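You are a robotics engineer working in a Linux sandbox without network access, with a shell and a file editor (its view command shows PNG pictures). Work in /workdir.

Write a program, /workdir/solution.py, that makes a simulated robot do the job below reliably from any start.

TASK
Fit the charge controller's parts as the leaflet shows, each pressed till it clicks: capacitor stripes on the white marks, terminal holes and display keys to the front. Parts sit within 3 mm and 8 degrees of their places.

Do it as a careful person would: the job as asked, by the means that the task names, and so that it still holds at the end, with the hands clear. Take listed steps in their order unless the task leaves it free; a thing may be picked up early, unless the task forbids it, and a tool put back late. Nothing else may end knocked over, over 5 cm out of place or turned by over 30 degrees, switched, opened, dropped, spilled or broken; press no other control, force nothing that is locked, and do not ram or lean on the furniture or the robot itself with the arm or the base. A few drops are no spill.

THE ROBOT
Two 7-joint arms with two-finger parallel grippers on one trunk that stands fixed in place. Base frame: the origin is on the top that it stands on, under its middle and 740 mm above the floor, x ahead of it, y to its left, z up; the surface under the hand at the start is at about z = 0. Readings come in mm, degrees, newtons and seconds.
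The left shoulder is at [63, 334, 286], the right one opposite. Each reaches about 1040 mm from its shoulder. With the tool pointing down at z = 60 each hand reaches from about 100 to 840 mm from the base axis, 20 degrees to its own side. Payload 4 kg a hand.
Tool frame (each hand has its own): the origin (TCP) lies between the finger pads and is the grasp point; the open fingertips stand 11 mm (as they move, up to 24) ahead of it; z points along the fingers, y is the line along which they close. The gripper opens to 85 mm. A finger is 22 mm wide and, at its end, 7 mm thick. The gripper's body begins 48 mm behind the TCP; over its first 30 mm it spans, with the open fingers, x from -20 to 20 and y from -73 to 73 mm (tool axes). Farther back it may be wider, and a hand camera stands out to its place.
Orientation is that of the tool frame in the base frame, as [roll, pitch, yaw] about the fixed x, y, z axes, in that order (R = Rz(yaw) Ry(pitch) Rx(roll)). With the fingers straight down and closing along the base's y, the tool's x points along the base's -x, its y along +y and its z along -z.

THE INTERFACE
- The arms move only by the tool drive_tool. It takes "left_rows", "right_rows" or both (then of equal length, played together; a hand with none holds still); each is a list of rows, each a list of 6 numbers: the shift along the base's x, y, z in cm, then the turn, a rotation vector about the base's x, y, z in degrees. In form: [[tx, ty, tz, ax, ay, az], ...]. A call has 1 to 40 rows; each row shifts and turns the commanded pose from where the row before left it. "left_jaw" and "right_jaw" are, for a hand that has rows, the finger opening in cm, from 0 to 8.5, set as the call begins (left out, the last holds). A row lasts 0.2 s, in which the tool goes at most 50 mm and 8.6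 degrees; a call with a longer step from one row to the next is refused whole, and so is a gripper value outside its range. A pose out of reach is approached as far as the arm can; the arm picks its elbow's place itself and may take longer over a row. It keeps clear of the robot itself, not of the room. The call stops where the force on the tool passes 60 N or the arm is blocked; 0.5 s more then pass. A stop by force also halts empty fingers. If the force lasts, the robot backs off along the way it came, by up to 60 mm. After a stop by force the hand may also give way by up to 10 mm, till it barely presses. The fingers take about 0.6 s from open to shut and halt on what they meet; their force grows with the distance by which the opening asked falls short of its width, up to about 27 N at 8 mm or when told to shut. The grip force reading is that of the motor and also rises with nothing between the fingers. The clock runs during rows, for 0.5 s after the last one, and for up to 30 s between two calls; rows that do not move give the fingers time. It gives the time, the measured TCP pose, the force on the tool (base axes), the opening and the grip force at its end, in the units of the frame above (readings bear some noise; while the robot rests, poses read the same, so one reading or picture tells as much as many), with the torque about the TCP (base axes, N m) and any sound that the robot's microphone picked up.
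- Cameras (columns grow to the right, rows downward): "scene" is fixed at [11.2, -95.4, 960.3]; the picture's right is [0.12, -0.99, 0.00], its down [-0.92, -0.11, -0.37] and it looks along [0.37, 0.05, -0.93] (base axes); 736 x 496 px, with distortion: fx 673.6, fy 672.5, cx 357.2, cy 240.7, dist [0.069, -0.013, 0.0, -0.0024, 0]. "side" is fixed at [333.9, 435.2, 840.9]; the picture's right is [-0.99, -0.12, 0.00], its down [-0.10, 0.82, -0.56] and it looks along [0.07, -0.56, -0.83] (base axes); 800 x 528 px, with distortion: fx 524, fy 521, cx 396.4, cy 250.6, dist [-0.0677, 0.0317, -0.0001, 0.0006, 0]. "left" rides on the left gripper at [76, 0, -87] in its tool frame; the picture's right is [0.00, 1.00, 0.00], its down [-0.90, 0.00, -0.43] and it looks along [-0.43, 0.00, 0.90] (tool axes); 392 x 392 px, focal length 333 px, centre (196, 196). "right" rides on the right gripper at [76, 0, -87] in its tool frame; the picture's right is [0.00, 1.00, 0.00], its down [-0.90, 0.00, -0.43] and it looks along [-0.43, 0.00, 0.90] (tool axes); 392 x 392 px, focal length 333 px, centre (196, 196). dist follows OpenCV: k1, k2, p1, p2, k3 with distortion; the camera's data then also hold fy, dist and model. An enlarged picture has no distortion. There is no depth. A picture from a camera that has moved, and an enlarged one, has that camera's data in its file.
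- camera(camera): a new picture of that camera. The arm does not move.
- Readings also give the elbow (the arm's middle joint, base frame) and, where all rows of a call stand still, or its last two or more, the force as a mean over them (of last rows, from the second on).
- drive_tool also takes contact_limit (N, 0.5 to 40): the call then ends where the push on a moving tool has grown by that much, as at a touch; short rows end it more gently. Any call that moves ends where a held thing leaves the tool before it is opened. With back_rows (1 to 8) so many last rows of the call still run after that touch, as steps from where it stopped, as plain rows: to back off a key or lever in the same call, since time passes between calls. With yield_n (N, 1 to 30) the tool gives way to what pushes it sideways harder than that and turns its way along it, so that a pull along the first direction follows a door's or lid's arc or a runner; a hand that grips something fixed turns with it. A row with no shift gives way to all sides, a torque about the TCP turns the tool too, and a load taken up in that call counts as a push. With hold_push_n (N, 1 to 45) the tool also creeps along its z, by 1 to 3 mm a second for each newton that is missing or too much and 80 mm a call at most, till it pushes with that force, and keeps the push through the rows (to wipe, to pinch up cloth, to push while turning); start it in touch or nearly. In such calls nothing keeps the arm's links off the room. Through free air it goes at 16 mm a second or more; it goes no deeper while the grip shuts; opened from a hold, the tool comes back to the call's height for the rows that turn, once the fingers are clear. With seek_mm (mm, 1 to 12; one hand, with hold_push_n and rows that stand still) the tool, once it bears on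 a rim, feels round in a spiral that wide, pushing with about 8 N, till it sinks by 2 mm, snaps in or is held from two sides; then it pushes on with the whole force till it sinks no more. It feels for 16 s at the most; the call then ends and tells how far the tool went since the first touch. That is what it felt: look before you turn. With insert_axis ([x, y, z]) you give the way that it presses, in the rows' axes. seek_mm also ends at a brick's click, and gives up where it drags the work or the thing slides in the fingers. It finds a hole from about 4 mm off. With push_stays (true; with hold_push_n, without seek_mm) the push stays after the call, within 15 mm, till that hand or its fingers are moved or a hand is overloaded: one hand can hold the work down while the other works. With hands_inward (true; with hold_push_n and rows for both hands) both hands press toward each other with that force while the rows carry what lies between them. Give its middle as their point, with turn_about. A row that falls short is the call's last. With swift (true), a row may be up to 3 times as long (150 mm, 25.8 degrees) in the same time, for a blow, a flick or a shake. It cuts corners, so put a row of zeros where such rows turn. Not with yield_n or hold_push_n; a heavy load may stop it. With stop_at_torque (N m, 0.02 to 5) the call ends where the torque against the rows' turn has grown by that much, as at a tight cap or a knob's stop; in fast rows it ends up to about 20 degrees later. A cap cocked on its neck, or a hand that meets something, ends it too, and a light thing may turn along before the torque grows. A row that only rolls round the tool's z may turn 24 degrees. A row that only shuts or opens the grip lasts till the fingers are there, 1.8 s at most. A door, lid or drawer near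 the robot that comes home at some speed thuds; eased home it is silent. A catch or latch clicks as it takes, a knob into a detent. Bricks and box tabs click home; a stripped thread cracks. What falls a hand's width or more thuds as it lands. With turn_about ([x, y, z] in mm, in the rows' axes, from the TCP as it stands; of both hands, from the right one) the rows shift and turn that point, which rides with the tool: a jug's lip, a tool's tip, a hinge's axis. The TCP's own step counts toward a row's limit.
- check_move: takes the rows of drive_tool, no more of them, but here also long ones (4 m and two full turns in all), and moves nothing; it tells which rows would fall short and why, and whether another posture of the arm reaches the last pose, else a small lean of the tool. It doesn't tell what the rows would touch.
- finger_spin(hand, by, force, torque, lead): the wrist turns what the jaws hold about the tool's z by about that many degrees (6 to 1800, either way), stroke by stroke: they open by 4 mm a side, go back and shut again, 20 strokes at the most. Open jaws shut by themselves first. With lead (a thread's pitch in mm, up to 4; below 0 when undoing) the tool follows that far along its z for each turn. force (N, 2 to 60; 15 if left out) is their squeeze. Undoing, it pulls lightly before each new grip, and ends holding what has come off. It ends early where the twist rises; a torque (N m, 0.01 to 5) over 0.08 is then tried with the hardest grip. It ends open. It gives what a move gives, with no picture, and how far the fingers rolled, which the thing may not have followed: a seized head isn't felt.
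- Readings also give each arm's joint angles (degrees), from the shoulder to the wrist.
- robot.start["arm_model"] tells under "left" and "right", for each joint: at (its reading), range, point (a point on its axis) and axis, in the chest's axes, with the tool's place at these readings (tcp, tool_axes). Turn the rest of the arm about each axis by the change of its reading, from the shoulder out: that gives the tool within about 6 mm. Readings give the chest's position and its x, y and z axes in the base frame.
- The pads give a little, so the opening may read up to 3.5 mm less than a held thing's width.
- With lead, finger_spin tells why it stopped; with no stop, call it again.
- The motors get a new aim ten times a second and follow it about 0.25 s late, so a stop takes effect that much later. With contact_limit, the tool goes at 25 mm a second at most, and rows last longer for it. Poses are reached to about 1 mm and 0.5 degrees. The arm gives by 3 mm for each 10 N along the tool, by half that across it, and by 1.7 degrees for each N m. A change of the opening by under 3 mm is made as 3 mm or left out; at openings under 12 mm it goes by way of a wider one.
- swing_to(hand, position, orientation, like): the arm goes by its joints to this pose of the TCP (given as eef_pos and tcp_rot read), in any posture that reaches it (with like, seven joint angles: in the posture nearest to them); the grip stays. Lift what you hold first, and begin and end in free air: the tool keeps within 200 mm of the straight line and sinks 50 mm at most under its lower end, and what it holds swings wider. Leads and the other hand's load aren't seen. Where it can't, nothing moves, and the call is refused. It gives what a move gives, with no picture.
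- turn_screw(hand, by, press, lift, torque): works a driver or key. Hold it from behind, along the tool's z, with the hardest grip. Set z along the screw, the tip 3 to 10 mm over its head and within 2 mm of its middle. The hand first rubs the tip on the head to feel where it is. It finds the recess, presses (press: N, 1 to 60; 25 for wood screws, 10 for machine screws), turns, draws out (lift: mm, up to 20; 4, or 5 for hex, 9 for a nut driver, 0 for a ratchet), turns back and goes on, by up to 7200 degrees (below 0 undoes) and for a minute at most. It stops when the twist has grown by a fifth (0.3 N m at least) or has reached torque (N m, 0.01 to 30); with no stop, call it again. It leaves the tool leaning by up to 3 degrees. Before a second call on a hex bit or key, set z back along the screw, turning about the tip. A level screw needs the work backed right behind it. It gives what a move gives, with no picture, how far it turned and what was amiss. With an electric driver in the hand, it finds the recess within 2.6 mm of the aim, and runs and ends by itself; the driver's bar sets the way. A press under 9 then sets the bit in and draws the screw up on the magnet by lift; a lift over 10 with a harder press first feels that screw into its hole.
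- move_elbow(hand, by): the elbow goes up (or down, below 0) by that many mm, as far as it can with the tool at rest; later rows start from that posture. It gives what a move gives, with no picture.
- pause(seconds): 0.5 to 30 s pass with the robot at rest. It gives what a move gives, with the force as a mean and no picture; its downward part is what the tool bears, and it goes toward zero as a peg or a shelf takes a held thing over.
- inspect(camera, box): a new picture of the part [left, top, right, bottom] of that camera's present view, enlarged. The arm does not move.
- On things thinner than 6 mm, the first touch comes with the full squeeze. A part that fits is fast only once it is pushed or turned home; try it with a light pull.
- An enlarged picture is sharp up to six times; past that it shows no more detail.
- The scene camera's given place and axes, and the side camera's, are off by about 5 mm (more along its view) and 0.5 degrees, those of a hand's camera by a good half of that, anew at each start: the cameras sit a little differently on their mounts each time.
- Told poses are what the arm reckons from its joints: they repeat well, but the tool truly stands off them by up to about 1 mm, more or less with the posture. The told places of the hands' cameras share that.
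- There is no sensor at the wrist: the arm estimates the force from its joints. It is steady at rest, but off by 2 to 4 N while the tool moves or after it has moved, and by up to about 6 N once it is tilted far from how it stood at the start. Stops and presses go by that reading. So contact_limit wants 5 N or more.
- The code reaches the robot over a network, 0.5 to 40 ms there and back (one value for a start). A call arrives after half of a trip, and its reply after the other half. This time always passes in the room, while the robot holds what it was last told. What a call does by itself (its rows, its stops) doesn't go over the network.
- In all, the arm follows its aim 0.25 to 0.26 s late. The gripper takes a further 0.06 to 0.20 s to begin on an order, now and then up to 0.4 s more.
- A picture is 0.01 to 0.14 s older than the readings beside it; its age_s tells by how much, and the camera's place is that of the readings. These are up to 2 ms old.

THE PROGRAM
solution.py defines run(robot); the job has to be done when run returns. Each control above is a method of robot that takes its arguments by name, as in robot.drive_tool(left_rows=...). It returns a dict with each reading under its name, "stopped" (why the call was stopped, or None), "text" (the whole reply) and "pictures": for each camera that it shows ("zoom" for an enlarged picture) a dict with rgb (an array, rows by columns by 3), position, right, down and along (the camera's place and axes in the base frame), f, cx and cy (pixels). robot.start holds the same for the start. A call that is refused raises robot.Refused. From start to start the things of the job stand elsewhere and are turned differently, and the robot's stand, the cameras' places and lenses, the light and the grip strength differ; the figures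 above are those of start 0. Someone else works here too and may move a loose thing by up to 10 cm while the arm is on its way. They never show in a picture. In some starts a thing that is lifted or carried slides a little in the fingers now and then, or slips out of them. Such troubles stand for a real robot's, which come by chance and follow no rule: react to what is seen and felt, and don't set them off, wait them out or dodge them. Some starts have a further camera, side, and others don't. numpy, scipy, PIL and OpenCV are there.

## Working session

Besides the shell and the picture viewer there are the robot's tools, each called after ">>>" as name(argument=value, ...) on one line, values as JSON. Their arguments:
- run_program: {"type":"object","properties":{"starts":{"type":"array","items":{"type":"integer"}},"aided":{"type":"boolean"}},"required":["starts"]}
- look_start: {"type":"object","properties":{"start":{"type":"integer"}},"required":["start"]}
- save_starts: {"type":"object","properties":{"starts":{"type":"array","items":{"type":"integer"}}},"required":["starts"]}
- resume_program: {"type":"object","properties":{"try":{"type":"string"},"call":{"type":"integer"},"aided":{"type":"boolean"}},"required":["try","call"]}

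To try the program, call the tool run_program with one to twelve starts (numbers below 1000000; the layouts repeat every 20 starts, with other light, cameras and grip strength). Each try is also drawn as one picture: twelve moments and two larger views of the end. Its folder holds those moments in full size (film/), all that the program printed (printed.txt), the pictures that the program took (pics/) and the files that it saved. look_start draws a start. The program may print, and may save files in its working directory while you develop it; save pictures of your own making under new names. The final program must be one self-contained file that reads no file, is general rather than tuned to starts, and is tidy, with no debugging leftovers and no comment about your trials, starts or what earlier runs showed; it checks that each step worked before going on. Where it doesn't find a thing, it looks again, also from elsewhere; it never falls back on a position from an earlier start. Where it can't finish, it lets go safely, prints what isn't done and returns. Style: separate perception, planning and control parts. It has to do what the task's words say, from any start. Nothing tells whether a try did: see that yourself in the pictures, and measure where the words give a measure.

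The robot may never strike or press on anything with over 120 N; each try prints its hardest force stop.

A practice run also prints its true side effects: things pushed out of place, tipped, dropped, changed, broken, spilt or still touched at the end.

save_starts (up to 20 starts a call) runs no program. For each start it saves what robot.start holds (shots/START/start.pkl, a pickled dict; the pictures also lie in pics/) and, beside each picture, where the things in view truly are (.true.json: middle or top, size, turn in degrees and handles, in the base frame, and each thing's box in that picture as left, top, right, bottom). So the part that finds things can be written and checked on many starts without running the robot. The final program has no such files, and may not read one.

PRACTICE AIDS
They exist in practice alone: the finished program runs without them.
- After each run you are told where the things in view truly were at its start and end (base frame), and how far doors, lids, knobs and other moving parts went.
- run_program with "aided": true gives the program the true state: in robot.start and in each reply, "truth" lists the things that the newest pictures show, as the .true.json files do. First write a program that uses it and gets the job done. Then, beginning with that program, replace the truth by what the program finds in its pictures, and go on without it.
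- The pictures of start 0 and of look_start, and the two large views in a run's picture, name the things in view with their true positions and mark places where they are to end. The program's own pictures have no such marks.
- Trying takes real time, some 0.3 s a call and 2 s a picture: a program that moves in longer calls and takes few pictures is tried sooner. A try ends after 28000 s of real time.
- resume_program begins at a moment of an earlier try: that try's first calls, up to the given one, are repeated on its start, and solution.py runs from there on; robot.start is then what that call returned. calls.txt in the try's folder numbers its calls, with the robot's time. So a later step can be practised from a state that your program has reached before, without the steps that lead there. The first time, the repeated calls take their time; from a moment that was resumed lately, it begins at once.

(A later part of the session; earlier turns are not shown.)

>>> run_program(starts=[82,94,102,100,101,103,104,105,106,108,109,110], aided=true)

```text
start 82: the program ran to its end; ended at 4291 s after 1754 calls; force stops 0; side effects: none; picture: runs/024_start82/film.png
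truly, at the start (base frame, mm): red fuse middle [348.0, -311.0, 15.0], turned -73.0 degrees; yellow fuse middle [337.0, 192.0, 15.0], turned -109.0 degrees; buzzer middle [334.0, -263.0, 15.0], turned -73.0 degrees; display module middle [415.0, -343.0, 14.0], turned -73.0 degrees; green terminal block middle [321.0, 145.0, 15.0], turned 71.0 degrees; grey terminal block middle [389.0, 174.0, 15.0], turned -109.0 degrees; blue terminal block middle [353.0, 239.0, 15.0], turned -109.0 degrees; menu knob middle [363.0, -359.0, 20.0], turned -73.0 degrees; relay middle [405.0, 222.0, 21.0], turned -109.0 degrees; relay middle [373.0, 127.0, 21.0], turned 71.0 degrees; ring choke middle [386.0, -247.0, 24.0], turned -73.0 degrees; heat sink middle [453.0, -279.0, 25.0], turned -73.0 degrees; heat sink middle [468.0, -327.0, 25.0], turned -73.0 degrees; capacitor middle [457.0, 204.0, 25.0], turned -109.0 degrees; capacitor middle [441.0, 157.0, 25.0], turned 71.0 degrees; capacitor middle [439.0, -231.0, 25.0], turned -73.0 degrees
truly, at the end (base frame, mm): red fuse middle [295.0, -65.0, 43.0], turned -90.0 degrees; yellow fuse middle [295.0, -93.0, 43.0], turned 90.0 degrees; buzzer middle [295.0, -118.0, 33.0], turned -90.0 degrees; display module middle [337.0, -123.0, 40.0], turned -90.0 degrees; green terminal block middle [295.0, 21.0, 43.0], turned -90.0 degrees; grey terminal block middle [295.0, -6.0, 43.0], turned -90.0 degrees; blue terminal block middle [295.0, -33.0, 43.0], turned -90.0 degrees; menu knob middle [295.0, -142.0, 48.0], turned -104.0 degrees; relay middle [337.0, 13.0, 39.0], turned -90.0 degrees; relay middle [337.0, -29.0, 39.0], turned -90.0 degrees; ring choke middle [337.0, -71.0, 42.0], turned 91.0 degrees; heat sink middle [377.0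, -85.0, 43.0], turned -92.0 degrees; heat sink middle [377.0, -127.0, 43.0], turned -90.0 degrees; capacitor middle [377.0, 19.0, 43.0], turned -90.0 degrees; capacitor middle [377.0, -12.0, 43.0], turned -90.0 degrees; capacitor middle [377.0, -43.0, 43.0], turned -88.0 degrees
yellow fuse: it does not stand in its seat
inject yellow fuse [249. -73. 125.]
yellow fuse: it slipped out of the fingers
yellow fuse: it has turned in the fingers
yellow fuse: the fingers did not get hold of it
yellow fuse: it has turned in the fingers
yellow fuse: there is no way to take it up
yellow fuse: there is no way to take it up
yellow fuse: there is no way to take it up
yellow fuse: there is no way to take it up
yellow fuse: the fingers did not get hold of it
yellow fuse: there is no way to take it up
yellow fuse: the fingers did not get hold of it
yellow fuse: it does not stand in its seat
inject menu knob [ 327. -240.  125.]
menu knob: it slipped out of the fingers
inject heat sink [378. -87. 125.]
heat sink: it slipped out of the fingers
heat sink: it slipped out of the fingers
inject heat sink [ 388. -148.  124.]
heat sink: it slipped out of the fingers
inject capacitor [ 414. -155.  125.]
capacitor: it slipped out of the fingers
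All parts are fitted.
clicked 16 rim 41 calls 1730 refused 24

start 94: the program ran to its end; ended at 2236 s after 983 calls; force stops 0; side effects: none; picture: runs/024_start94/film.png
truly, at the start (base frame, mm): red fuse middle [244.0, -304.0, 15.0], turned -88.0 degrees; yellow fuse middle [246.0, 168.0, 15.0], turned -54.0 degrees; buzzer middle [242.0, -254.0, 15.0], turned -88.0 degrees; display module middle [301.0, -352.0, 14.0], turned -88.0 degrees; green terminal block middle [275.0, 128.0, 15.0], turned 126.0 degrees; grey terminal block middle [290.0, 201.0, 15.0], turned -54.0 degrees; blue terminal block middle [216.0, 209.0, 15.0], turned -54.0 degrees; menu knob middle [246.0, -354.0, 20.0], turned -88.0 degrees; relay middle [261.0, 241.0, 21.0], turned -54.0 degrees; relay middle [320.0, 160.0, 21.0], turned 126.0 degrees; ring choke middle [297.0, -252.0, 24.0], turned -88.0 degrees; heat sink middle [354.0, -300.0, 25.0], turned -88.0 degrees; heat sink middle [356.0, -350.0, 25.0], turned -88.0 degrees; capacitor middle [306.0, 274.0, 25.0], turned -54.0 degrees; capacitor middle [335.0, 233.0, 25.0], turned 126.0 degrees; capacitor middle [352.0, -250.0, 25.0], turned -88.0 degrees
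truly, at the end (base frame, mm): red fuse middle [295.0, -65.0, 43.0], turned 90.0 degrees; yellow fuse middle [295.0, -94.0, 43.0], turned -90.0 degrees; buzzer middle [295.0, -118.0, 33.0], turned -91.0 degrees; display module middle [337.0, -123.0, 40.0], turned -89.0 degrees; green terminal block middle [295.0, 21.0, 43.0], turned -90.0 degrees; grey terminal block middle [295.0, -6.0, 43.0], turned -90.0 degrees; blue terminal block middle [295.0, -34.0, 43.0], turned -90.0 degrees; menu knob middle [295.0, -142.0, 48.0], turned -95.0 degrees; relay middle [337.0, 12.0, 39.0], turned -90.0 degrees; relay middle [337.0, -30.0, 39.0], turned -90.0 degrees; ring choke middle [337.0, -71.0, 42.0], turned -90.0 degrees; heat sink middle [377.0, -85.0, 43.0], turned -90.0 degrees; heat sink middle [377.0, -128.0, 43.0], turned 90.0 degrees; capacitor middle [377.0, 18.0, 43.0], turned -90.0 degrees; capacitor middle [377.0, -12.0, 43.0], turned -91.0 degrees; capacitor middle [377.0, -44.0, 43.0], turned -89.0 degrees
inject red fuse [ 248. -271.  125.]
red fuse: it slipped out of the fingers
red fuse: the fingers did not get hold of it
inject green terminal block [293.  19. 125.]
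green terminal block: it slipped out of the fingers
inject menu knob [ 247. -356.   43.]
menu knob: it slipped out of the fingers
inject menu knob [ 278. -222.  125.]
menu knob: it slipped out of the fingers
inject heat sink [ 354. -274.  125.]
heat sink: it slipped out of the fingers
inject capacitor [ 363. -140.  125.]
capacitor: it slipped out of the fingers
All parts are fitted.
clicked 16 rim 23 calls 982 refused 1

start 102: the program ran to its end; ended at 2729 s after 1119 calls; force stops 0; side effects: none; picture: runs/024_start102/film.png
truly, at the start (base frame, mm): red fuse middle [348.0, -311.0, 15.0], turned -73.0 degrees; yellow fuse middle [337.0, 192.0, 15.0], turned -109.0 degrees; buzzer middle [334.0, -263.0, 15.0], turned -73.0 degrees; display module middle [415.0, -343.0, 14.0], turned -73.0 degrees; green terminal block middle [321.0, 145.0, 15.0], turned 71.0 degrees; grey terminal block middle [389.0, 174.0, 15.0], turned -109.0 degrees; blue terminal block middle [353.0, 239.0, 15.0], turned -109.0 degrees; menu knob middle [363.0, -359.0, 20.0], turned -73.0 degrees; relay middle [405.0, 222.0, 21.0], turned -109.0 degrees; relay middle [373.0, 127.0, 21.0], turned 71.0 degrees; ring choke middle [386.0, -247.0, 24.0], turned -73.0 degrees; heat sink middle [453.0, -279.0, 25.0], turned -73.0 degrees; heat sink middle [468.0, -327.0, 25.0], turned -73.0 degrees; capacitor middle [457.0, 204.0, 25.0], turned -109.0 degrees; capacitor middle [441.0, 157.0, 25.0], turned 71.0 degrees; capacitor middle [439.0, -231.0, 25.0], turned -73.0 degrees
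truly, at the end (base frame, mm): red fuse middle [295.0, -65.0, 43.0], turned -90.0 degrees; yellow fuse middle [295.0, -94.0, 43.0], turned 90.0 degrees; buzzer middle [295.0, -118.0, 33.0], turned 90.0 degrees; display module middle [337.0, -123.0, 40.0], turned -90.0 degrees; green terminal block middle [295.0, 21.0, 43.0], turned -90.0 degrees; grey terminal block middle [295.0, -6.0, 43.0], turned -90.0 degrees; blue terminal block middle [295.0, -33.0, 43.0], turned -90.0 degrees; menu knob middle [295.0, -142.0, 48.0], turned 90.0 degrees; relay middle [337.0, 13.0, 39.0], turned -90.0 degrees; relay middle [337.0, -29.0, 39.0], turned -90.0 degrees; ring choke middle [337.0, -71.0, 42.0], turned -90.0 degrees; heat sink middle [377.0, -85.0, 43.0], turned -90.0 degrees; heat sink middle [377.0, -127.0, 43.0], turned 90.0 degrees; capacitor middle [377.0, 19.0, 43.0], turned -90.0 degrees; capacitor middle [377.0, -12.0, 43.0], turned -90.0 degrees; capacitor middle [377.0, -43.0, 43.0], turned -90.0 degrees
inject relay [406. 221.  47.]
relay: it slipped out of the fingers
inject ring choke [ 365. -171.  125.]
ring choke: it slipped out of the fingers
ring choke: the fingers did not get hold of it
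ring choke: the fingers did not get hold of it
ring choke: it slipped out of the fingers
heat sink: it is not between the fingers
inject heat sink [ 378. -121.  125.]
heat sink: it slipped out of the fingers
inject heat sink [232.  80. 125.]
heat sink: it slipped out of the fingers
inject heat sink [225. 112. 126.]
heat sink: it slipped out of the fingers
heat sink: it does not go in
All parts are fitted.
clicked 16 rim 27 calls 1119 refused 0

start 100: the program ran to its end; ended at 1359 s after 614 calls; force stops 0; side effects: cc buzzer is still touched; picture: runs/024_start100/film.png
truly, at the start (base frame, mm): red fuse middle [362.0, -282.0, 15.0], turned -90.0 degrees; yellow fuse middle [326.0, 175.0, 15.0], turned -81.0 degrees; buzzer middle [362.0, -232.0, 15.0], turned -90.0 degrees; display module middle [418.0, -331.0, 14.0], turned -90.0 degrees; green terminal block middle [333.0, 126.0, 15.0], turned 99.0 degrees; grey terminal block middle [380.0, 184.0, 15.0], turned -81.0 degrees; blue terminal block middle [318.0, 225.0, 15.0], turned -81.0 degrees; menu knob middle [363.0, -332.0, 20.0], turned -90.0 degrees; relay middle [372.0, 233.0, 21.0], turned -81.0 degrees; relay middle [387.0, 134.0, 21.0], turned 99.0 degrees; ring choke middle [417.0, -231.0, 24.0], turned -90.0 degrees; heat sink middle [472.0, -281.0, 25.0], turned -90.0 degrees; heat sink middle [473.0, -331.0, 25.0], turned -90.0 degrees; capacitor middle [427.0, 241.0, 25.0], turned -81.0 degrees; capacitor middle [434.0, 192.0, 25.0], turned 99.0 degrees; capacitor middle [472.0, -231.0, 25.0], turned -90.0 degrees
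truly, at the end (base frame, mm): red fuse middle [295.0, -65.0, 43.0], turned -90.0 degrees; yellow fuse middle [295.0, -94.0, 43.0], turned -90.0 degrees; buzzer middle [108.0, -270.0, 83.0], turned 62.0 degrees; display module middle [418.0, -331.0, 14.0], turned -90.0 degrees; green terminal block middle [333.0, 126.0, 15.0], turned 99.0 degrees; grey terminal block middle [380.0, 184.0, 15.0], turned -81.0 degrees; blue terminal block middle [318.0, 225.0, 15.0], turned -81.0 degrees; menu knob middle [363.0, -332.0, 20.0], turned -90.0 degrees; relay middle [372.0, 233.0, 21.0], turned -81.0 degrees; relay middle [387.0, 134.0, 21.0], turned 99.0 degrees; ring choke middle [417.0, -231.0, 24.0], turned -90.0 degrees; heat sink middle [472.0, -281.0, 25.0], turned -90.0 degrees; heat sink middle [473.0, -331.0, 25.0], turned -90.0 degrees; capacitor middle [427.0, 241.0, 25.0], turned -81.0 degrees; capacitor middle [434.0, 192.0, 25.0], turned 99.0 degrees; capacitor middle [472.0, -231.0, 25.0], turned -90.0 degrees
buzzer: it does not go in
buzzer: it does not go in
buzzer: it slipped out of the fingers
inject buzzer [ 296. -117.  125.]
buzzer: it slipped out of the fingers
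buzzer: the fingers did not get hold of it
buzzer: it slipped out of the fingers
buzzer: the arm finds no way there
buzzer: it is not between the fingers
buzzer: the arm was stopped on its way up
buzzer: the arm was stopped on its way up
buzzer: the arm was stopped on its way up
buzzer: the arm was stopped on its way up
buzzer: the arm was stopped on its way up
buzzer: the arm was stopped on its way up
buzzer: the arm was stopped on its way up
buzzer: the arm was stopped on its way up
buzzer: the arm was stopped on its way up
buzzer: the arm was stopped on its way up
buzzer: the arm was stopped on its way up
buzzer: the arm was stopped on its way up
buzzer: the arm was stopped on its way up
buzzer: the arm was stopped on its way up
buzzer: the arm was stopped on its way up
buzzer: the arm was stopped on its way up
buzzer: the arm was stopped on its way up
buzzer: the arm was stopped on its way up
buzzer: the arm was stopped on its way up
buzzer: the arm was stopped on its way up
buzzer: the arm was stopped on its way up
buzzer: the arm was stopped on its way up
buzzer: the arm was stopped on its way up
buzzer: the arm was stopped on its way up
buzzer: the arm was stopped on its way up
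buzzer: the arm was stopped on its way up
Stopped: it could not be fitted.
Not fitted: buzzer, display module, green terminal block, grey terminal block, blue terminal block, menu knob, relay, relay, ring choke, heat sink, heat sink, capacitor, capacitor, capacitor.
clicked 2 rim 37 calls 574 refused 40

start 101: the program ran to its end; ended at 1334 s after 646 calls; force stops 0; side effects: none; picture: runs/024_start101/film.png
truly, at the start (base frame, mm): red fuse middle [247.0, -294.0, 15.0], turned -116.0 degrees; yellow fuse middle [180.0, 197.0, 15.0], turned -88.0 degrees; buzzer middle [269.0, -250.0, 15.0], turned -116.0 degrees; display module middle [274.0, -364.0, 14.0], turned -116.0 degrees; green terminal block middle [182.0, 147.0, 15.0], turned 92.0 degrees; grey terminal block middle [235.0, 198.0, 15.0], turned -88.0 degrees; blue terminal block middle [179.0, 247.0, 15.0], turned -88.0 degrees; menu knob middle [225.0, -339.0, 20.0], turned -116.0 degrees; relay middle [234.0, 248.0, 21.0], turned -88.0 degrees; relay middle [237.0, 148.0, 21.0], turned 92.0 degrees; ring choke middle [318.0, -274.0, 24.0], turned -116.0 degrees; heat sink middle [345.0, -343.0, 25.0], turned -116.0 degrees; heat sink middle [323.0, -388.0, 25.0], turned -116.0 degrees; capacitor middle [289.0, 250.0, 25.0], turned -88.0 degrees; capacitor middle [290.0, 200.0, 25.0], turned 92.0 degrees; capacitor middle [368.0, -299.0, 25.0], turned -116.0 degrees
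truly, at the end (base frame, mm): red fuse middle [295.0, -65.0, 43.0], turned -90.0 degrees; yellow fuse middle [295.0, -94.0, 43.0], turned -90.0 degrees; buzzer middle [295.0, -118.0, 33.0], turned -90.0 degrees; display module middle [337.0, -123.0, 40.0], turned -90.0 degrees; green terminal block middle [295.0, 21.0, 43.0], turned -90.0 degrees; grey terminal block middle [295.0, -6.0, 43.0], turned -90.0 degrees; blue terminal block middle [295.0, -33.0, 43.0], turned -90.0 degrees; menu knob middle [295.0, -142.0, 48.0], turned -77.0 degrees; relay middle [337.0, 13.0, 39.0], turned -90.0 degrees; relay middle [337.0, -29.0, 39.0], turned -90.0 degrees; ring choke middle [337.0, -71.0, 42.0], turned -90.0 degrees; heat sink middle [377.0, -85.0, 43.0], turned 90.0 degrees; heat sink middle [377.0, -127.0, 43.0], turned 90.0 degrees; capacitor middle [377.0, 19.0, 43.0], turned -90.0 degrees; capacitor middle [377.0, -12.0, 43.0], turned -90.0 degrees; capacitor middle [377.0, -43.0, 43.0], turned -90.0 degrees
inject blue terminal block [202. 183. 125.]
blue terminal block: it slipped out of the fingers
inject menu knob [ 244. -291.  125.]
menu knob: it slipped out of the fingers
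inject heat sink [ 371. -120.  125.]
heat sink: it slipped out of the fingers
heat sink: the fingers met something
inject capacitor [360.  58. 125.]
capacitor: it slipped out of the fingers
All parts are fitted.
clicked 16 rim 9 calls 646 refused 0

start 103: the program ran to its end; ended at 2509 s after 1153 calls; force stops 0; side effects: none; picture: runs/024_start103/film.png
truly, at the start (base frame, mm): red fuse middle [373.0, -289.0, 15.0], turned -88.0 degrees; yellow fuse middle [289.0, 224.0, 15.0], turned -99.0 degrees; buzzer middle [371.0, -239.0, 15.0], turned -88.0 degrees; display module middle [430.0, -337.0, 14.0], turned -88.0 degrees; green terminal block middle [282.0, 174.0, 15.0], turned 81.0 degrees; grey terminal block middle [344.0, 215.0, 15.0], turned -99.0 degrees; blue terminal block middle [297.0, 273.0, 15.0], turned -99.0 degrees; menu knob middle [375.0, -339.0, 20.0], turned -88.0 degrees; relay middle [351.0, 265.0, 21.0], turned -99.0 degrees; relay middle [336.0, 166.0, 21.0], turned 81.0 degrees; ring choke middle [426.0, -237.0, 24.0], turned -88.0 degrees; heat sink middle [483.0, -285.0, 25.0], turned -88.0 degrees; heat sink middle [485.0, -335.0, 25.0], turned -88.0 degrees; capacitor middle [405.0, 257.0, 25.0], turned -99.0 degrees; capacitor middle [398.0, 207.0, 25.0], turned 81.0 degrees; capacitor middle [481.0, -235.0, 25.0], turned -88.0 degrees
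truly, at the end (base frame, mm): red fuse middle [295.0, -65.0, 43.0], turned 90.0 degrees; yellow fuse middle [295.0, -94.0, 43.0], turned 90.0 degrees; buzzer middle [295.0, -119.0, 33.0], turned 90.0 degrees; display module middle [337.0, -123.0, 40.0], turned -90.0 degrees; green terminal block middle [295.0, 20.0, 43.0], turned -90.0 degrees; grey terminal block middle [295.0, -7.0, 43.0], turned -90.0 degrees; blue terminal block middle [295.0, -33.0, 43.0], turned -90.0 degrees; menu knob middle [295.0, -142.0, 48.0], turned 90.0 degrees; relay middle [337.0, 13.0, 39.0], turned -90.0 degrees; relay middle [337.0, -30.0, 39.0], turned -90.0 degrees; ring choke middle [337.0, -72.0, 42.0], turned 90.0 degrees; heat sink middle [377.0, -85.0, 43.0], turned -90.0 degrees; heat sink middle [377.0, -127.0, 43.0], turned 90.0 degrees; capacitor middle [377.0, 18.0, 43.0], turned -90.0 degrees; capacitor middle [377.0, -12.0, 43.0], turned -90.0 degrees; capacitor middle [377.0, -44.0, 43.0], turned -92.0 degrees
inject yellow fuse [291. 224. 118.]
yellow fuse: it slipped out of the fingers
inject relay [337. 167.  49.]
relay: it slipped out of the fingers
inject relay [338. 110. 125.]
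relay: it slipped out of the fingers
inject ring choke [ 427. -238.  111.]
ring choke: it slipped out of the fingers
heat sink: it is not between the fingers
inject capacitor [407. 256.  73.]
capacitor: it slipped out of the fingers
inject capacitor [381.  20. 125.]
capacitor: it slipped out of the fingers
capacitor: it does not go in
inject capacitor [ 202. -153.  125.]
capacitor: it slipped out of the fingers
capacitor: it does not go in
All parts are fitted.
clicked 16 rim 55 calls 1153 refused 0

start 104: the program ran to its end; ended at 1696 s after 813 calls; force stops 0; side effects: none; picture: runs/024_start104/film.png
truly, at the start (base frame, mm): red fuse middle [278.0, -289.0, 15.0], turned -121.0 degrees; yellow fuse middle [336.0, 197.0, 15.0], turned -75.0 degrees; buzzer middle [303.0, -246.0, 15.0], turned -121.0 degrees; display module middle [299.0, -360.0, 14.0], turned -121.0 degrees; green terminal block middle [349.0, 149.0, 15.0], turned 105.0 degrees; grey terminal block middle [389.0, 211.0, 15.0], turned -75.0 degrees; blue terminal block middle [323.0, 245.0, 15.0], turned -75.0 degrees; menu knob middle [252.0, -332.0, 20.0], turned -121.0 degrees; relay middle [377.0, 259.0, 21.0], turned -75.0 degrees; relay middle [402.0, 163.0, 21.0], turned 105.0 degrees; ring choke middle [351.0, -274.0, 24.0], turned -121.0 degrees; heat sink middle [372.0, -345.0, 25.0], turned -121.0 degrees; heat sink middle [347.0, -388.0, 25.0], turned -121.0 degrees; capacitor middle [430.0, 273.0, 25.0], turned -75.0 degrees; capacitor middle [442.0, 225.0, 25.0], turned 105.0 degrees; capacitor middle [398.0, -302.0, 25.0], turned -121.0 degrees
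truly, at the end (base frame, mm): red fuse middle [295.0, -65.0, 43.0], turned 90.0 degrees; yellow fuse middle [295.0, -94.0, 43.0], turned -90.0 degrees; buzzer middle [295.0, -118.0, 33.0], turned -90.0 degrees; display module middle [337.0, -123.0, 40.0], turned -90.0 degrees; green terminal block middle [295.0, 21.0, 43.0], turned -90.0 degrees; grey terminal block middle [295.0, -6.0, 43.0], turned -90.0 degrees; blue terminal block middle [295.0, -33.0, 43.0], turned -90.0 degrees; menu knob middle [295.0, -142.0, 48.0], turned -90.0 degrees; relay middle [337.0, 13.0, 39.0], turned -90.0 degrees; relay middle [337.0, -29.0, 39.0], turned -89.0 degrees; ring choke middle [337.0, -71.0, 42.0], turned -90.0 degrees; heat sink middle [377.0, -85.0, 43.0], turned -90.0 degrees; heat sink middle [377.0, -127.0, 43.0], turned -90.0 degrees; capacitor middle [377.0, 19.0, 43.0], turned -90.0 degrees; capacitor middle [377.0, -12.0, 43.0], turned -90.0 degrees; capacitor middle [377.0, -43.0, 43.0], turned -90.0 degrees
inject red fuse [ 289. -141.  125.]
red fuse: it slipped out of the fingers
red fuse: it slipped out of the fingers
inject yellow fuse [325. 115. 125.]
yellow fuse: it slipped out of the fingers
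inject green terminal block [326.  95. 125.]
green terminal block: it slipped out of the fingers
inject relay [377. 259.  45.]
relay: it slipped out of the fingers
inject relay [353.  16. 125.]
relay: it slipped out of the fingers
ring choke: it slipped out of the fingers
inject heat sink [ 361. -258.  125.]
heat sink: it slipped out of the fingers
All parts are fitted.
clicked 16 rim 11 calls 813 refused 0

start 105: the program ran to its end; ended at 2753 s after 1067 calls; force stops 0; side effects: none; picture: runs/024_start105/film.png
truly, at the start (base frame, mm): red fuse middle [241.0, -295.0, 15.0], turned -89.0 degrees; yellow fuse middle [261.0, 199.0, 15.0], turned -91.0 degrees; buzzer middle [240.0, -245.0, 15.0], turned -89.0 degrees; display module middle [296.0, -344.0, 14.0], turned -89.0 degrees; green terminal block middle [260.0, 149.0, 15.0], turned 89.0 degrees; grey terminal block middle [316.0, 198.0, 15.0], turned -91.0 degrees; blue terminal block middle [262.0, 249.0, 15.0], turned -91.0 degrees; menu knob middle [241.0, -345.0, 20.0], turned -89.0 degrees; relay middle [317.0, 248.0, 21.0], turned -91.0 degrees; relay middle [315.0, 148.0, 21.0], turned 89.0 degrees; ring choke middle [295.0, -244.0, 24.0], turned -89.0 degrees; heat sink middle [351.0, -293.0, 25.0], turned -89.0 degrees; heat sink middle [351.0, -343.0, 25.0], turned -89.0 degrees; capacitor middle [372.0, 247.0, 25.0], turned -91.0 degrees; capacitor middle [371.0, 197.0, 25.0], turned 89.0 degrees; capacitor middle [350.0, -243.0, 25.0], turned -89.0 degrees
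truly, at the end (base frame, mm): red fuse middle [295.0, -65.0, 43.0], turned -90.0 degrees; yellow fuse middle [295.0, -94.0, 43.0], turned -90.0 degrees; buzzer middle [295.0, -118.0, 33.0], turned -85.0 degrees; display module middle [337.0, -123.0, 40.0], turned -90.0 degrees; green terminal block middle [295.0, 21.0, 43.0], turned -90.0 degrees; grey terminal block middle [295.0, -6.0, 43.0], turned -90.0 degrees; blue terminal block middle [295.0, -33.0, 43.0], turned -90.0 degrees; menu knob middle [295.0, -142.0, 48.0], turned -91.0 degrees; relay middle [337.0, 13.0, 39.0], turned -90.0 degrees; relay middle [337.0, -29.0, 39.0], turned -90.0 degrees; ring choke middle [337.0, -71.0, 42.0], turned 90.0 degrees; heat sink middle [377.0, -85.0, 43.0], turned -90.0 degrees; heat sink middle [377.0, -127.0, 43.0], turned -89.0 degrees; capacitor middle [377.0, 19.0, 43.0], turned -90.0 degrees; capacitor middle [377.0, -12.0, 43.0], turned -90.0 degrees; capacitor middle [377.0, -43.0, 43.0], turned -90.0 degrees
inject buzzer [ 296. -115.  125.]
buzzer: it slipped out of the fingers
inject green terminal block [261. 150.  41.]
green terminal block: it slipped out of the fingers
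inject capacitor [371. 197.  47.]
capacitor: it slipped out of the fingers
inject capacitor [372. -80. 125.]
capacitor: it slipped out of the fingers
capacitor: it is not between the fingers
capacitor: it is not between the fingers
capacitor: it is not between the fingers
capacitor: it is not between the fingers
capacitor: it is not between the fingers
capacitor: it is not between the fingers
capacitor: it is not between the fingers
capacitor: it is not between the fingers
capacitor: it is not between the fingers
capacitor: it is not between the fingers
capacitor: it is not between the fingers
capacitor: it is not between the fingers
capacitor: it is not between the fingers
capacitor: it is not between the fingers
capacitor: it is not between the fingers
capacitor: it is not between the fingers
All parts are fitted.
clicked 16 rim 9 calls 1067 refused 0

start 106: the program ran to its end; ended at 1982 s after 913 calls; force stops 0; side effects: none; picture: runs/024_start106/film.png
truly, at the start (base frame, mm): red fuse middle [268.0, -286.0, 15.0], turned -86.0 degrees; yellow fuse middle [338.0, 191.0, 15.0], turned -99.0 degrees; buzzer middle [265.0, -236.0, 15.0], turned -86.0 degrees; display module middle [326.0, -333.0, 14.0], turned -86.0 degrees; green terminal block middle [331.0, 141.0, 15.0], turned 81.0 degrees; grey terminal block middle [393.0, 182.0, 15.0], turned -99.0 degrees; blue terminal block middle [346.0, 240.0, 15.0], turned -99.0 degrees; menu knob middle [271.0, -336.0, 20.0], turned -86.0 degrees; relay middle [400.0, 231.0, 21.0], turned -99.0 degrees; relay middle [385.0, 133.0, 21.0], turned 81.0 degrees; ring choke middle [319.0, -233.0, 24.0], turned -86.0 degrees; heat sink middle [378.0, -279.0, 25.0], turned -86.0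 degrees; heat sink middle [381.0, -329.0, 25.0], turned -86.0 degrees; capacitor middle [455.0, 223.0, 25.0], turned -99.0 degrees; capacitor middle [447.0, 173.0, 25.0], turned 81.0 degrees; capacitor middle [374.0, -229.0, 25.0], turned -86.0 degrees
truly, at the end (base frame, mm): red fuse middle [295.0, -65.0, 43.0], turned -90.0 degrees; yellow fuse middle [295.0, -94.0, 43.0], turned 90.0 degrees; buzzer middle [295.0, -119.0, 33.0], turned -96.0 degrees; display module middle [337.0, -123.0, 40.0], turned -90.0 degrees; green terminal block middle [295.0, 20.0, 43.0], turned -90.0 degrees; grey terminal block middle [295.0, -7.0, 43.0], turned -90.0 degrees; blue terminal block middle [295.0, -33.0, 43.0], turned -90.0 degrees; menu knob middle [295.0, -142.0, 48.0], turned -90.0 degrees; relay middle [337.0, 12.0, 39.0], turned -90.0 degrees; relay middle [337.0, -29.0, 39.0], turned -90.0 degrees; ring choke middle [337.0, -72.0, 42.0], turned -90.0 degrees; heat sink middle [377.0, -86.0, 43.0], turned 90.0 degrees; heat sink middle [377.0, -127.0, 43.0], turned 90.0 degrees; capacitor middle [377.0, 18.0, 43.0], turned -90.0 degrees; capacitor middle [377.0, -13.0, 43.0], turned -90.0 degrees; capacitor middle [377.0, -44.0, 43.0], turned -90.0 degrees
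buzzer: it does not go in
buzzer: it slipped out of the fingers
inject buzzer [219. -70.  34.]
buzzer: it slipped out of the fingers
buzzer: the fingers did not get hold of it
inject green terminal block [317.  95. 125.]
green terminal block: it slipped out of the fingers
inject grey terminal block [341.  84. 125.]
grey terminal block: it slipped out of the fingers
inject blue terminal block [347. 241.  91.]
blue terminal block: it slipped out of the fingers
inject menu knob [ 273. -334.  108.]
menu knob: it slipped out of the fingers
inject ring choke [ 334. -110.  125.]
ring choke: it slipped out of the fingers
ring choke: the arm finds no way there
All parts are fitted.
clicked 16 rim 30 calls 913 refused 0

start 108: the program ran to its end; ended at 1357 s after 654 calls; force stops 0; side effects: none; picture: runs/024_start108/film.png
truly, at the start (base frame, mm): red fuse middle [260.0, -310.0, 15.0], turned -104.0 degrees; yellow fuse middle [312.0, 169.0, 15.0], turned -84.0 degrees; buzzer middle [272.0, -262.0, 15.0], turned -104.0 degrees; display module middle [302.0, -372.0, 14.0], turned -104.0 degrees; green terminal block middle [317.0, 120.0, 15.0], turned 96.0 degrees; grey terminal block middle [367.0, 175.0, 15.0], turned -84.0 degrees; blue terminal block middle [308.0, 219.0, 15.0], turned -84.0 degrees; menu knob middle [248.0, -359.0, 20.0], turned -104.0 degrees; relay middle [362.0, 224.0, 21.0], turned -84.0 degrees; relay middle [372.0, 125.0, 21.0], turned 96.0 degrees; ring choke middle [325.0, -275.0, 24.0], turned -104.0 degrees; heat sink middle [367.0, -336.0, 25.0], turned -104.0 degrees; heat sink middle [355.0, -385.0, 25.0], turned -104.0 degrees; capacitor middle [417.0, 230.0, 25.0], turned -84.0 degrees; capacitor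 middle [422.0, 180.0, 25.0], turned 96.0 degrees; capacitor middle [379.0, -288.0, 25.0], turned -104.0 degrees
truly, at the end (base frame, mm): red fuse middle [295.0, -65.0, 43.0], turned -90.0 degrees; yellow fuse middle [295.0, -94.0, 43.0], turned -90.0 degrees; buzzer middle [295.0, -118.0, 33.0], turned -84.0 degrees; display module middle [337.0, -123.0, 40.0], turned -90.0 degrees; green terminal block middle [295.0, 21.0, 43.0], turned -90.0 degrees; grey terminal block middle [295.0, -6.0, 43.0], turned -90.0 degrees; blue terminal block middle [295.0, -33.0, 43.0], turned -90.0 degrees; menu knob middle [295.0, -142.0, 48.0], turned -90.0 degrees; relay middle [337.0, 13.0, 39.0], turned -90.0 degrees; relay middle [337.0, -29.0, 39.0], turned -90.0 degrees; ring choke middle [337.0, -71.0, 42.0], turned -90.0 degrees; heat sink middle [377.0, -85.0, 43.0], turned 90.0 degrees; heat sink middle [377.0, -127.0, 43.0], turned 90.0 degrees; capacitor middle [377.0, 19.0, 43.0], turned -90.0 degrees; capacitor middle [377.0, -12.0, 43.0], turned -90.0 degrees; capacitor middle [377.0, -43.0, 43.0], turned -90.0 degrees
inject buzzer [ 295. -115.  125.]
buzzer: it slipped out of the fingers
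inject relay [362. 225.  49.]
relay: it slipped out of the fingers
inject ring choke [ 330. -195.  125.]
ring choke: it slipped out of the fingers
All parts are fitted.
clicked 16 rim 7 calls 653 refused 1

start 109: the program ran to its end; ended at 985 s after 505 calls; force stops 0; side effects: none; picture: runs/024_start109/film.png
truly, at the start (base frame, mm): red fuse middle [276.0, -321.0, 15.0], turned -75.0 degrees; yellow fuse middle [328.0, 203.0, 15.0], turned -85.0 degrees; buzzer middle [263.0, -273.0, 15.0], turned -75.0 degrees; display module middle [341.0, -356.0, 14.0], turned -75.0 degrees; green terminal block middle [332.0, 153.0, 15.0], turned 95.0 degrees; grey terminal block middle [383.0, 208.0, 15.0], turned -85.0 degrees; blue terminal block middle [324.0, 253.0, 15.0], turned -85.0 degrees; menu knob middle [288.0, -370.0, 20.0], turned -75.0 degrees; relay middle [378.0, 258.0, 21.0], turned -85.0 degrees; relay middle [387.0, 158.0, 21.0], turned 95.0 degrees; ring choke middle [316.0, -259.0, 24.0], turned -75.0 degrees; heat sink middle [382.0, -294.0, 25.0], turned -75.0 degrees; heat sink middle [395.0, -342.0, 25.0], turned -75.0 degrees; capacitor middle [433.0, 262.0, 25.0], turned -85.0 degrees; capacitor middle [438.0, 212.0, 25.0], turned 95.0 degrees; capacitor middle [370.0, -245.0, 25.0], turned -75.0 degrees
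truly, at the end (base frame, mm): red fuse middle [295.0, -65.0, 43.0], turned 90.0 degrees; yellow fuse middle [295.0, -94.0, 43.0], turned -90.0 degrees; buzzer middle [295.0, -118.0, 33.0], turned -90.0 degrees; display module middle [337.0, -123.0, 40.0], turned -90.0 degrees; green terminal block middle [295.0, 21.0, 43.0], turned -90.0 degrees; grey terminal block middle [295.0, -6.0, 43.0], turned -90.0 degrees; blue terminal block middle [295.0, -33.0, 43.0], turned -90.0 degrees; menu knob middle [295.0, -142.0, 48.0], turned 90.0 degrees; relay middle [337.0, 13.0, 39.0], turned -90.0 degrees; relay middle [337.0, -29.0, 39.0], turned -90.0 degrees; ring choke middle [337.0, -71.0, 42.0], turned 90.0 degrees; heat sink middle [377.0, -85.0, 43.0], turned 90.0 degrees; heat sink middle [377.0, -127.0, 43.0], turned 90.0 degrees; capacitor middle [377.0, 19.0, 43.0], turned -90.0 degrees; capacitor middle [377.0, -12.0, 43.0], turned -90.0 degrees; capacitor middle [377.0, -43.0, 43.0], turned -90.0 degrees
inject red fuse [ 278. -329.  115.]
red fuse: it slipped out of the fingers
inject green terminal block [308.  64. 125.]
green terminal block: it slipped out of the fingers
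All parts are fitted.
clicked 16 rim 8 calls 505 refused 0

start 110: the program ran to its end; ended at 2094 s after 965 calls; force stops 0; side effects: none; picture: runs/024_start110/film.png
truly, at the start (base frame, mm): red fuse middle [308.0, -316.0, 15.0], turned -101.0 degrees; yellow fuse middle [178.0, 126.0, 15.0], turned -53.0 degrees; buzzer middle [318.0, -267.0, 15.0], turned -101.0 degrees; display module middle [353.0, -376.0, 14.0], turned -101.0 degrees; green terminal block middle [209.0, 87.0, 15.0], turned 127.0 degrees; grey terminal block middle [222.0, 160.0, 15.0], turned -53.0 degrees; blue terminal block middle [148.0, 166.0, 15.0], turned -53.0 degrees; menu knob middle [299.0, -365.0, 20.0], turned -101.0 degrees; relay middle [192.0, 200.0, 21.0], turned -53.0 degrees; relay middle [252.0, 120.0, 21.0], turned 127.0 degrees; ring choke middle [372.0, -277.0, 24.0], turned -101.0 degrees; heat sink middle [416.0, -337.0, 25.0], turned -101.0 degrees; heat sink middle [407.0, -386.0, 25.0], turned -101.0 degrees; capacitor middle [235.0, 233.0, 25.0], turned -53.0 degrees; capacitor middle [266.0, 193.0, 25.0], turned 127.0 degrees; capacitor middle [426.0, -287.0, 25.0], turned -101.0 degrees
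truly, at the end (base frame, mm): red fuse middle [295.0, -65.0, 43.0], turned 90.0 degrees; yellow fuse middle [295.0, -94.0, 43.0], turned -90.0 degrees; buzzer middle [295.0, -118.0, 33.0], turned -90.0 degrees; display module middle [337.0, -123.0, 40.0], turned -90.0 degrees; green terminal block middle [295.0, 21.0, 43.0], turned -90.0 degrees; grey terminal block middle [295.0, -6.0, 43.0], turned -90.0 degrees; blue terminal block middle [295.0, -33.0, 43.0], turned -90.0 degrees; menu knob middle [295.0, -142.0, 48.0], turned -159.0 degrees; relay middle [337.0, 13.0, 39.0], turned -90.0 degrees; relay middle [337.0, -29.0, 39.0], turned -90.0 degrees; ring choke middle [337.0, -71.0, 42.0], turned 90.0 degrees; heat sink middle [377.0, -85.0, 43.0], turned 90.0 degrees; heat sink middle [377.0, -127.0, 43.0], turned -90.0 degrees; capacitor middle [377.0, 19.0, 43.0], turned -86.0 degrees; capacitor middle [377.0, -12.0, 43.0], turned -90.0 degrees; capacitor middle [377.0, -43.0, 43.0], turned -91.0 degrees
inject red fuse [ 300. -145.  125.]
red fuse: it slipped out of the fingers
inject yellow fuse [180. 125.  41.]
yellow fuse: it slipped out of the fingers
inject display module [ 345. -261.  125.]
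display module: it slipped out of the fingers
inject blue terminal block [203.  91. 125.]
blue terminal block: it slipped out of the fingers
inject menu knob [ 295. -139.  124.]
menu knob: it slipped out of the fingers
inject menu knob [186. -99. 109.]
menu knob: it slipped out of the fingers
inject relay [194. 198.  49.]
relay: it slipped out of the fingers
inject relay [252. 120.  49.]
relay: it slipped out of the fingers
inject capacitor [237. 231. 114.]
capacitor: it slipped out of the fingers
inject capacitor [392. 250. 125.]
capacitor: it slipped out of the fingers
capacitor: it does not go in
All parts are fitted.
clicked 16 rim 37 calls 964 refused 1
```

```bash
cd /workdir; ls; wc -l src/*; ls runs | tail -30
```

```text
V.pkl
a1.py
a2.py
a3.py
a3.txt
a4.py
a5.py
an1.py
ba.py
ba2.py
c1.py
cals.pkl
d1.py
dbg.py
dev.py
ds.py
e1.py
e2.py
e3.py
ed.py
exlib.py
exp1.py
exp2.py
exp3.py
exp4.py
exp5.py
inj.py
inj2.py
k1.py
k2.py
keep_013.py
log.txt
m1.py
mock.py
pics
pose_020_start69.pkl
pose_020_start73.pkl
poses016.pkl
refrows.pkl
runs
shots
sm.py
solution.py
src
src_017
src_019
src_020
src_022
start0
t1.py
t10.py
t11.py
t12.py
t13.py
t14.py
t15.py
t16.py
t17.py
t18.py
t19.py
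t2.py
t20.py
t21.py
t22.py
t23.py
t3.py
t4.py
t5.py
t6.py
t7.py
t8.py
t9.py
t_ref.py
tr.py
tr2.py
u1.py
u10.py
u11.py
u2.py
u3.py
u4.py
u5.py
u6.py
u7.py
u8.py
u9.py
w1.py
w2.py
w3.py
w4.py
w5.py
w6.py
w7.py
w8.py
x1.py
x2.py
x3.py
x4.out
x4.py
x4b.out
x5.py
x6.py
x7.py
x8.py
x9.py
y1.py
y10.py
y11.py
y12.py
y13.py
y14.py
y2.py
y3.py
y4.py
y5.py
y6.py
y7.py
y8.py
y9.sh
z1.py
z10.py
z11.py
z12.py
z2.py
z3.py
z4.py
z5.py
z6.py
z7.py
z8.py
z9.py
    17 src/00_head.py
   264 src/10_geometry.py
   208 src/20_models.py
    58 src/30_perception.py
   140 src/31_edges.py
    64 src/32_search.py
    23 src/33_calib.py
    45 src/33_ground.py
   177 src/33_loose.py
   167 src/34_bench.py
    85 src/40_plan.py
   127 src/41_kin.py
   372 src/42_grasp.py
   186 src/50_arm.py
   315 src/60_job.py
  2248 total
022_start85
022_start86
022_start87
022_start88
022_start89
023_start102
023_start107
023_start90
023_start91
023_start92
023_start93
023_start94
023_start95
023_start96
023_start97
023_start98
023_start99
024_start100
024_start101
024_start102
024_start103
024_start104
024_start105
024_start106
024_start108
024_start109
024_start110
024_start82
024_start94
mock
```

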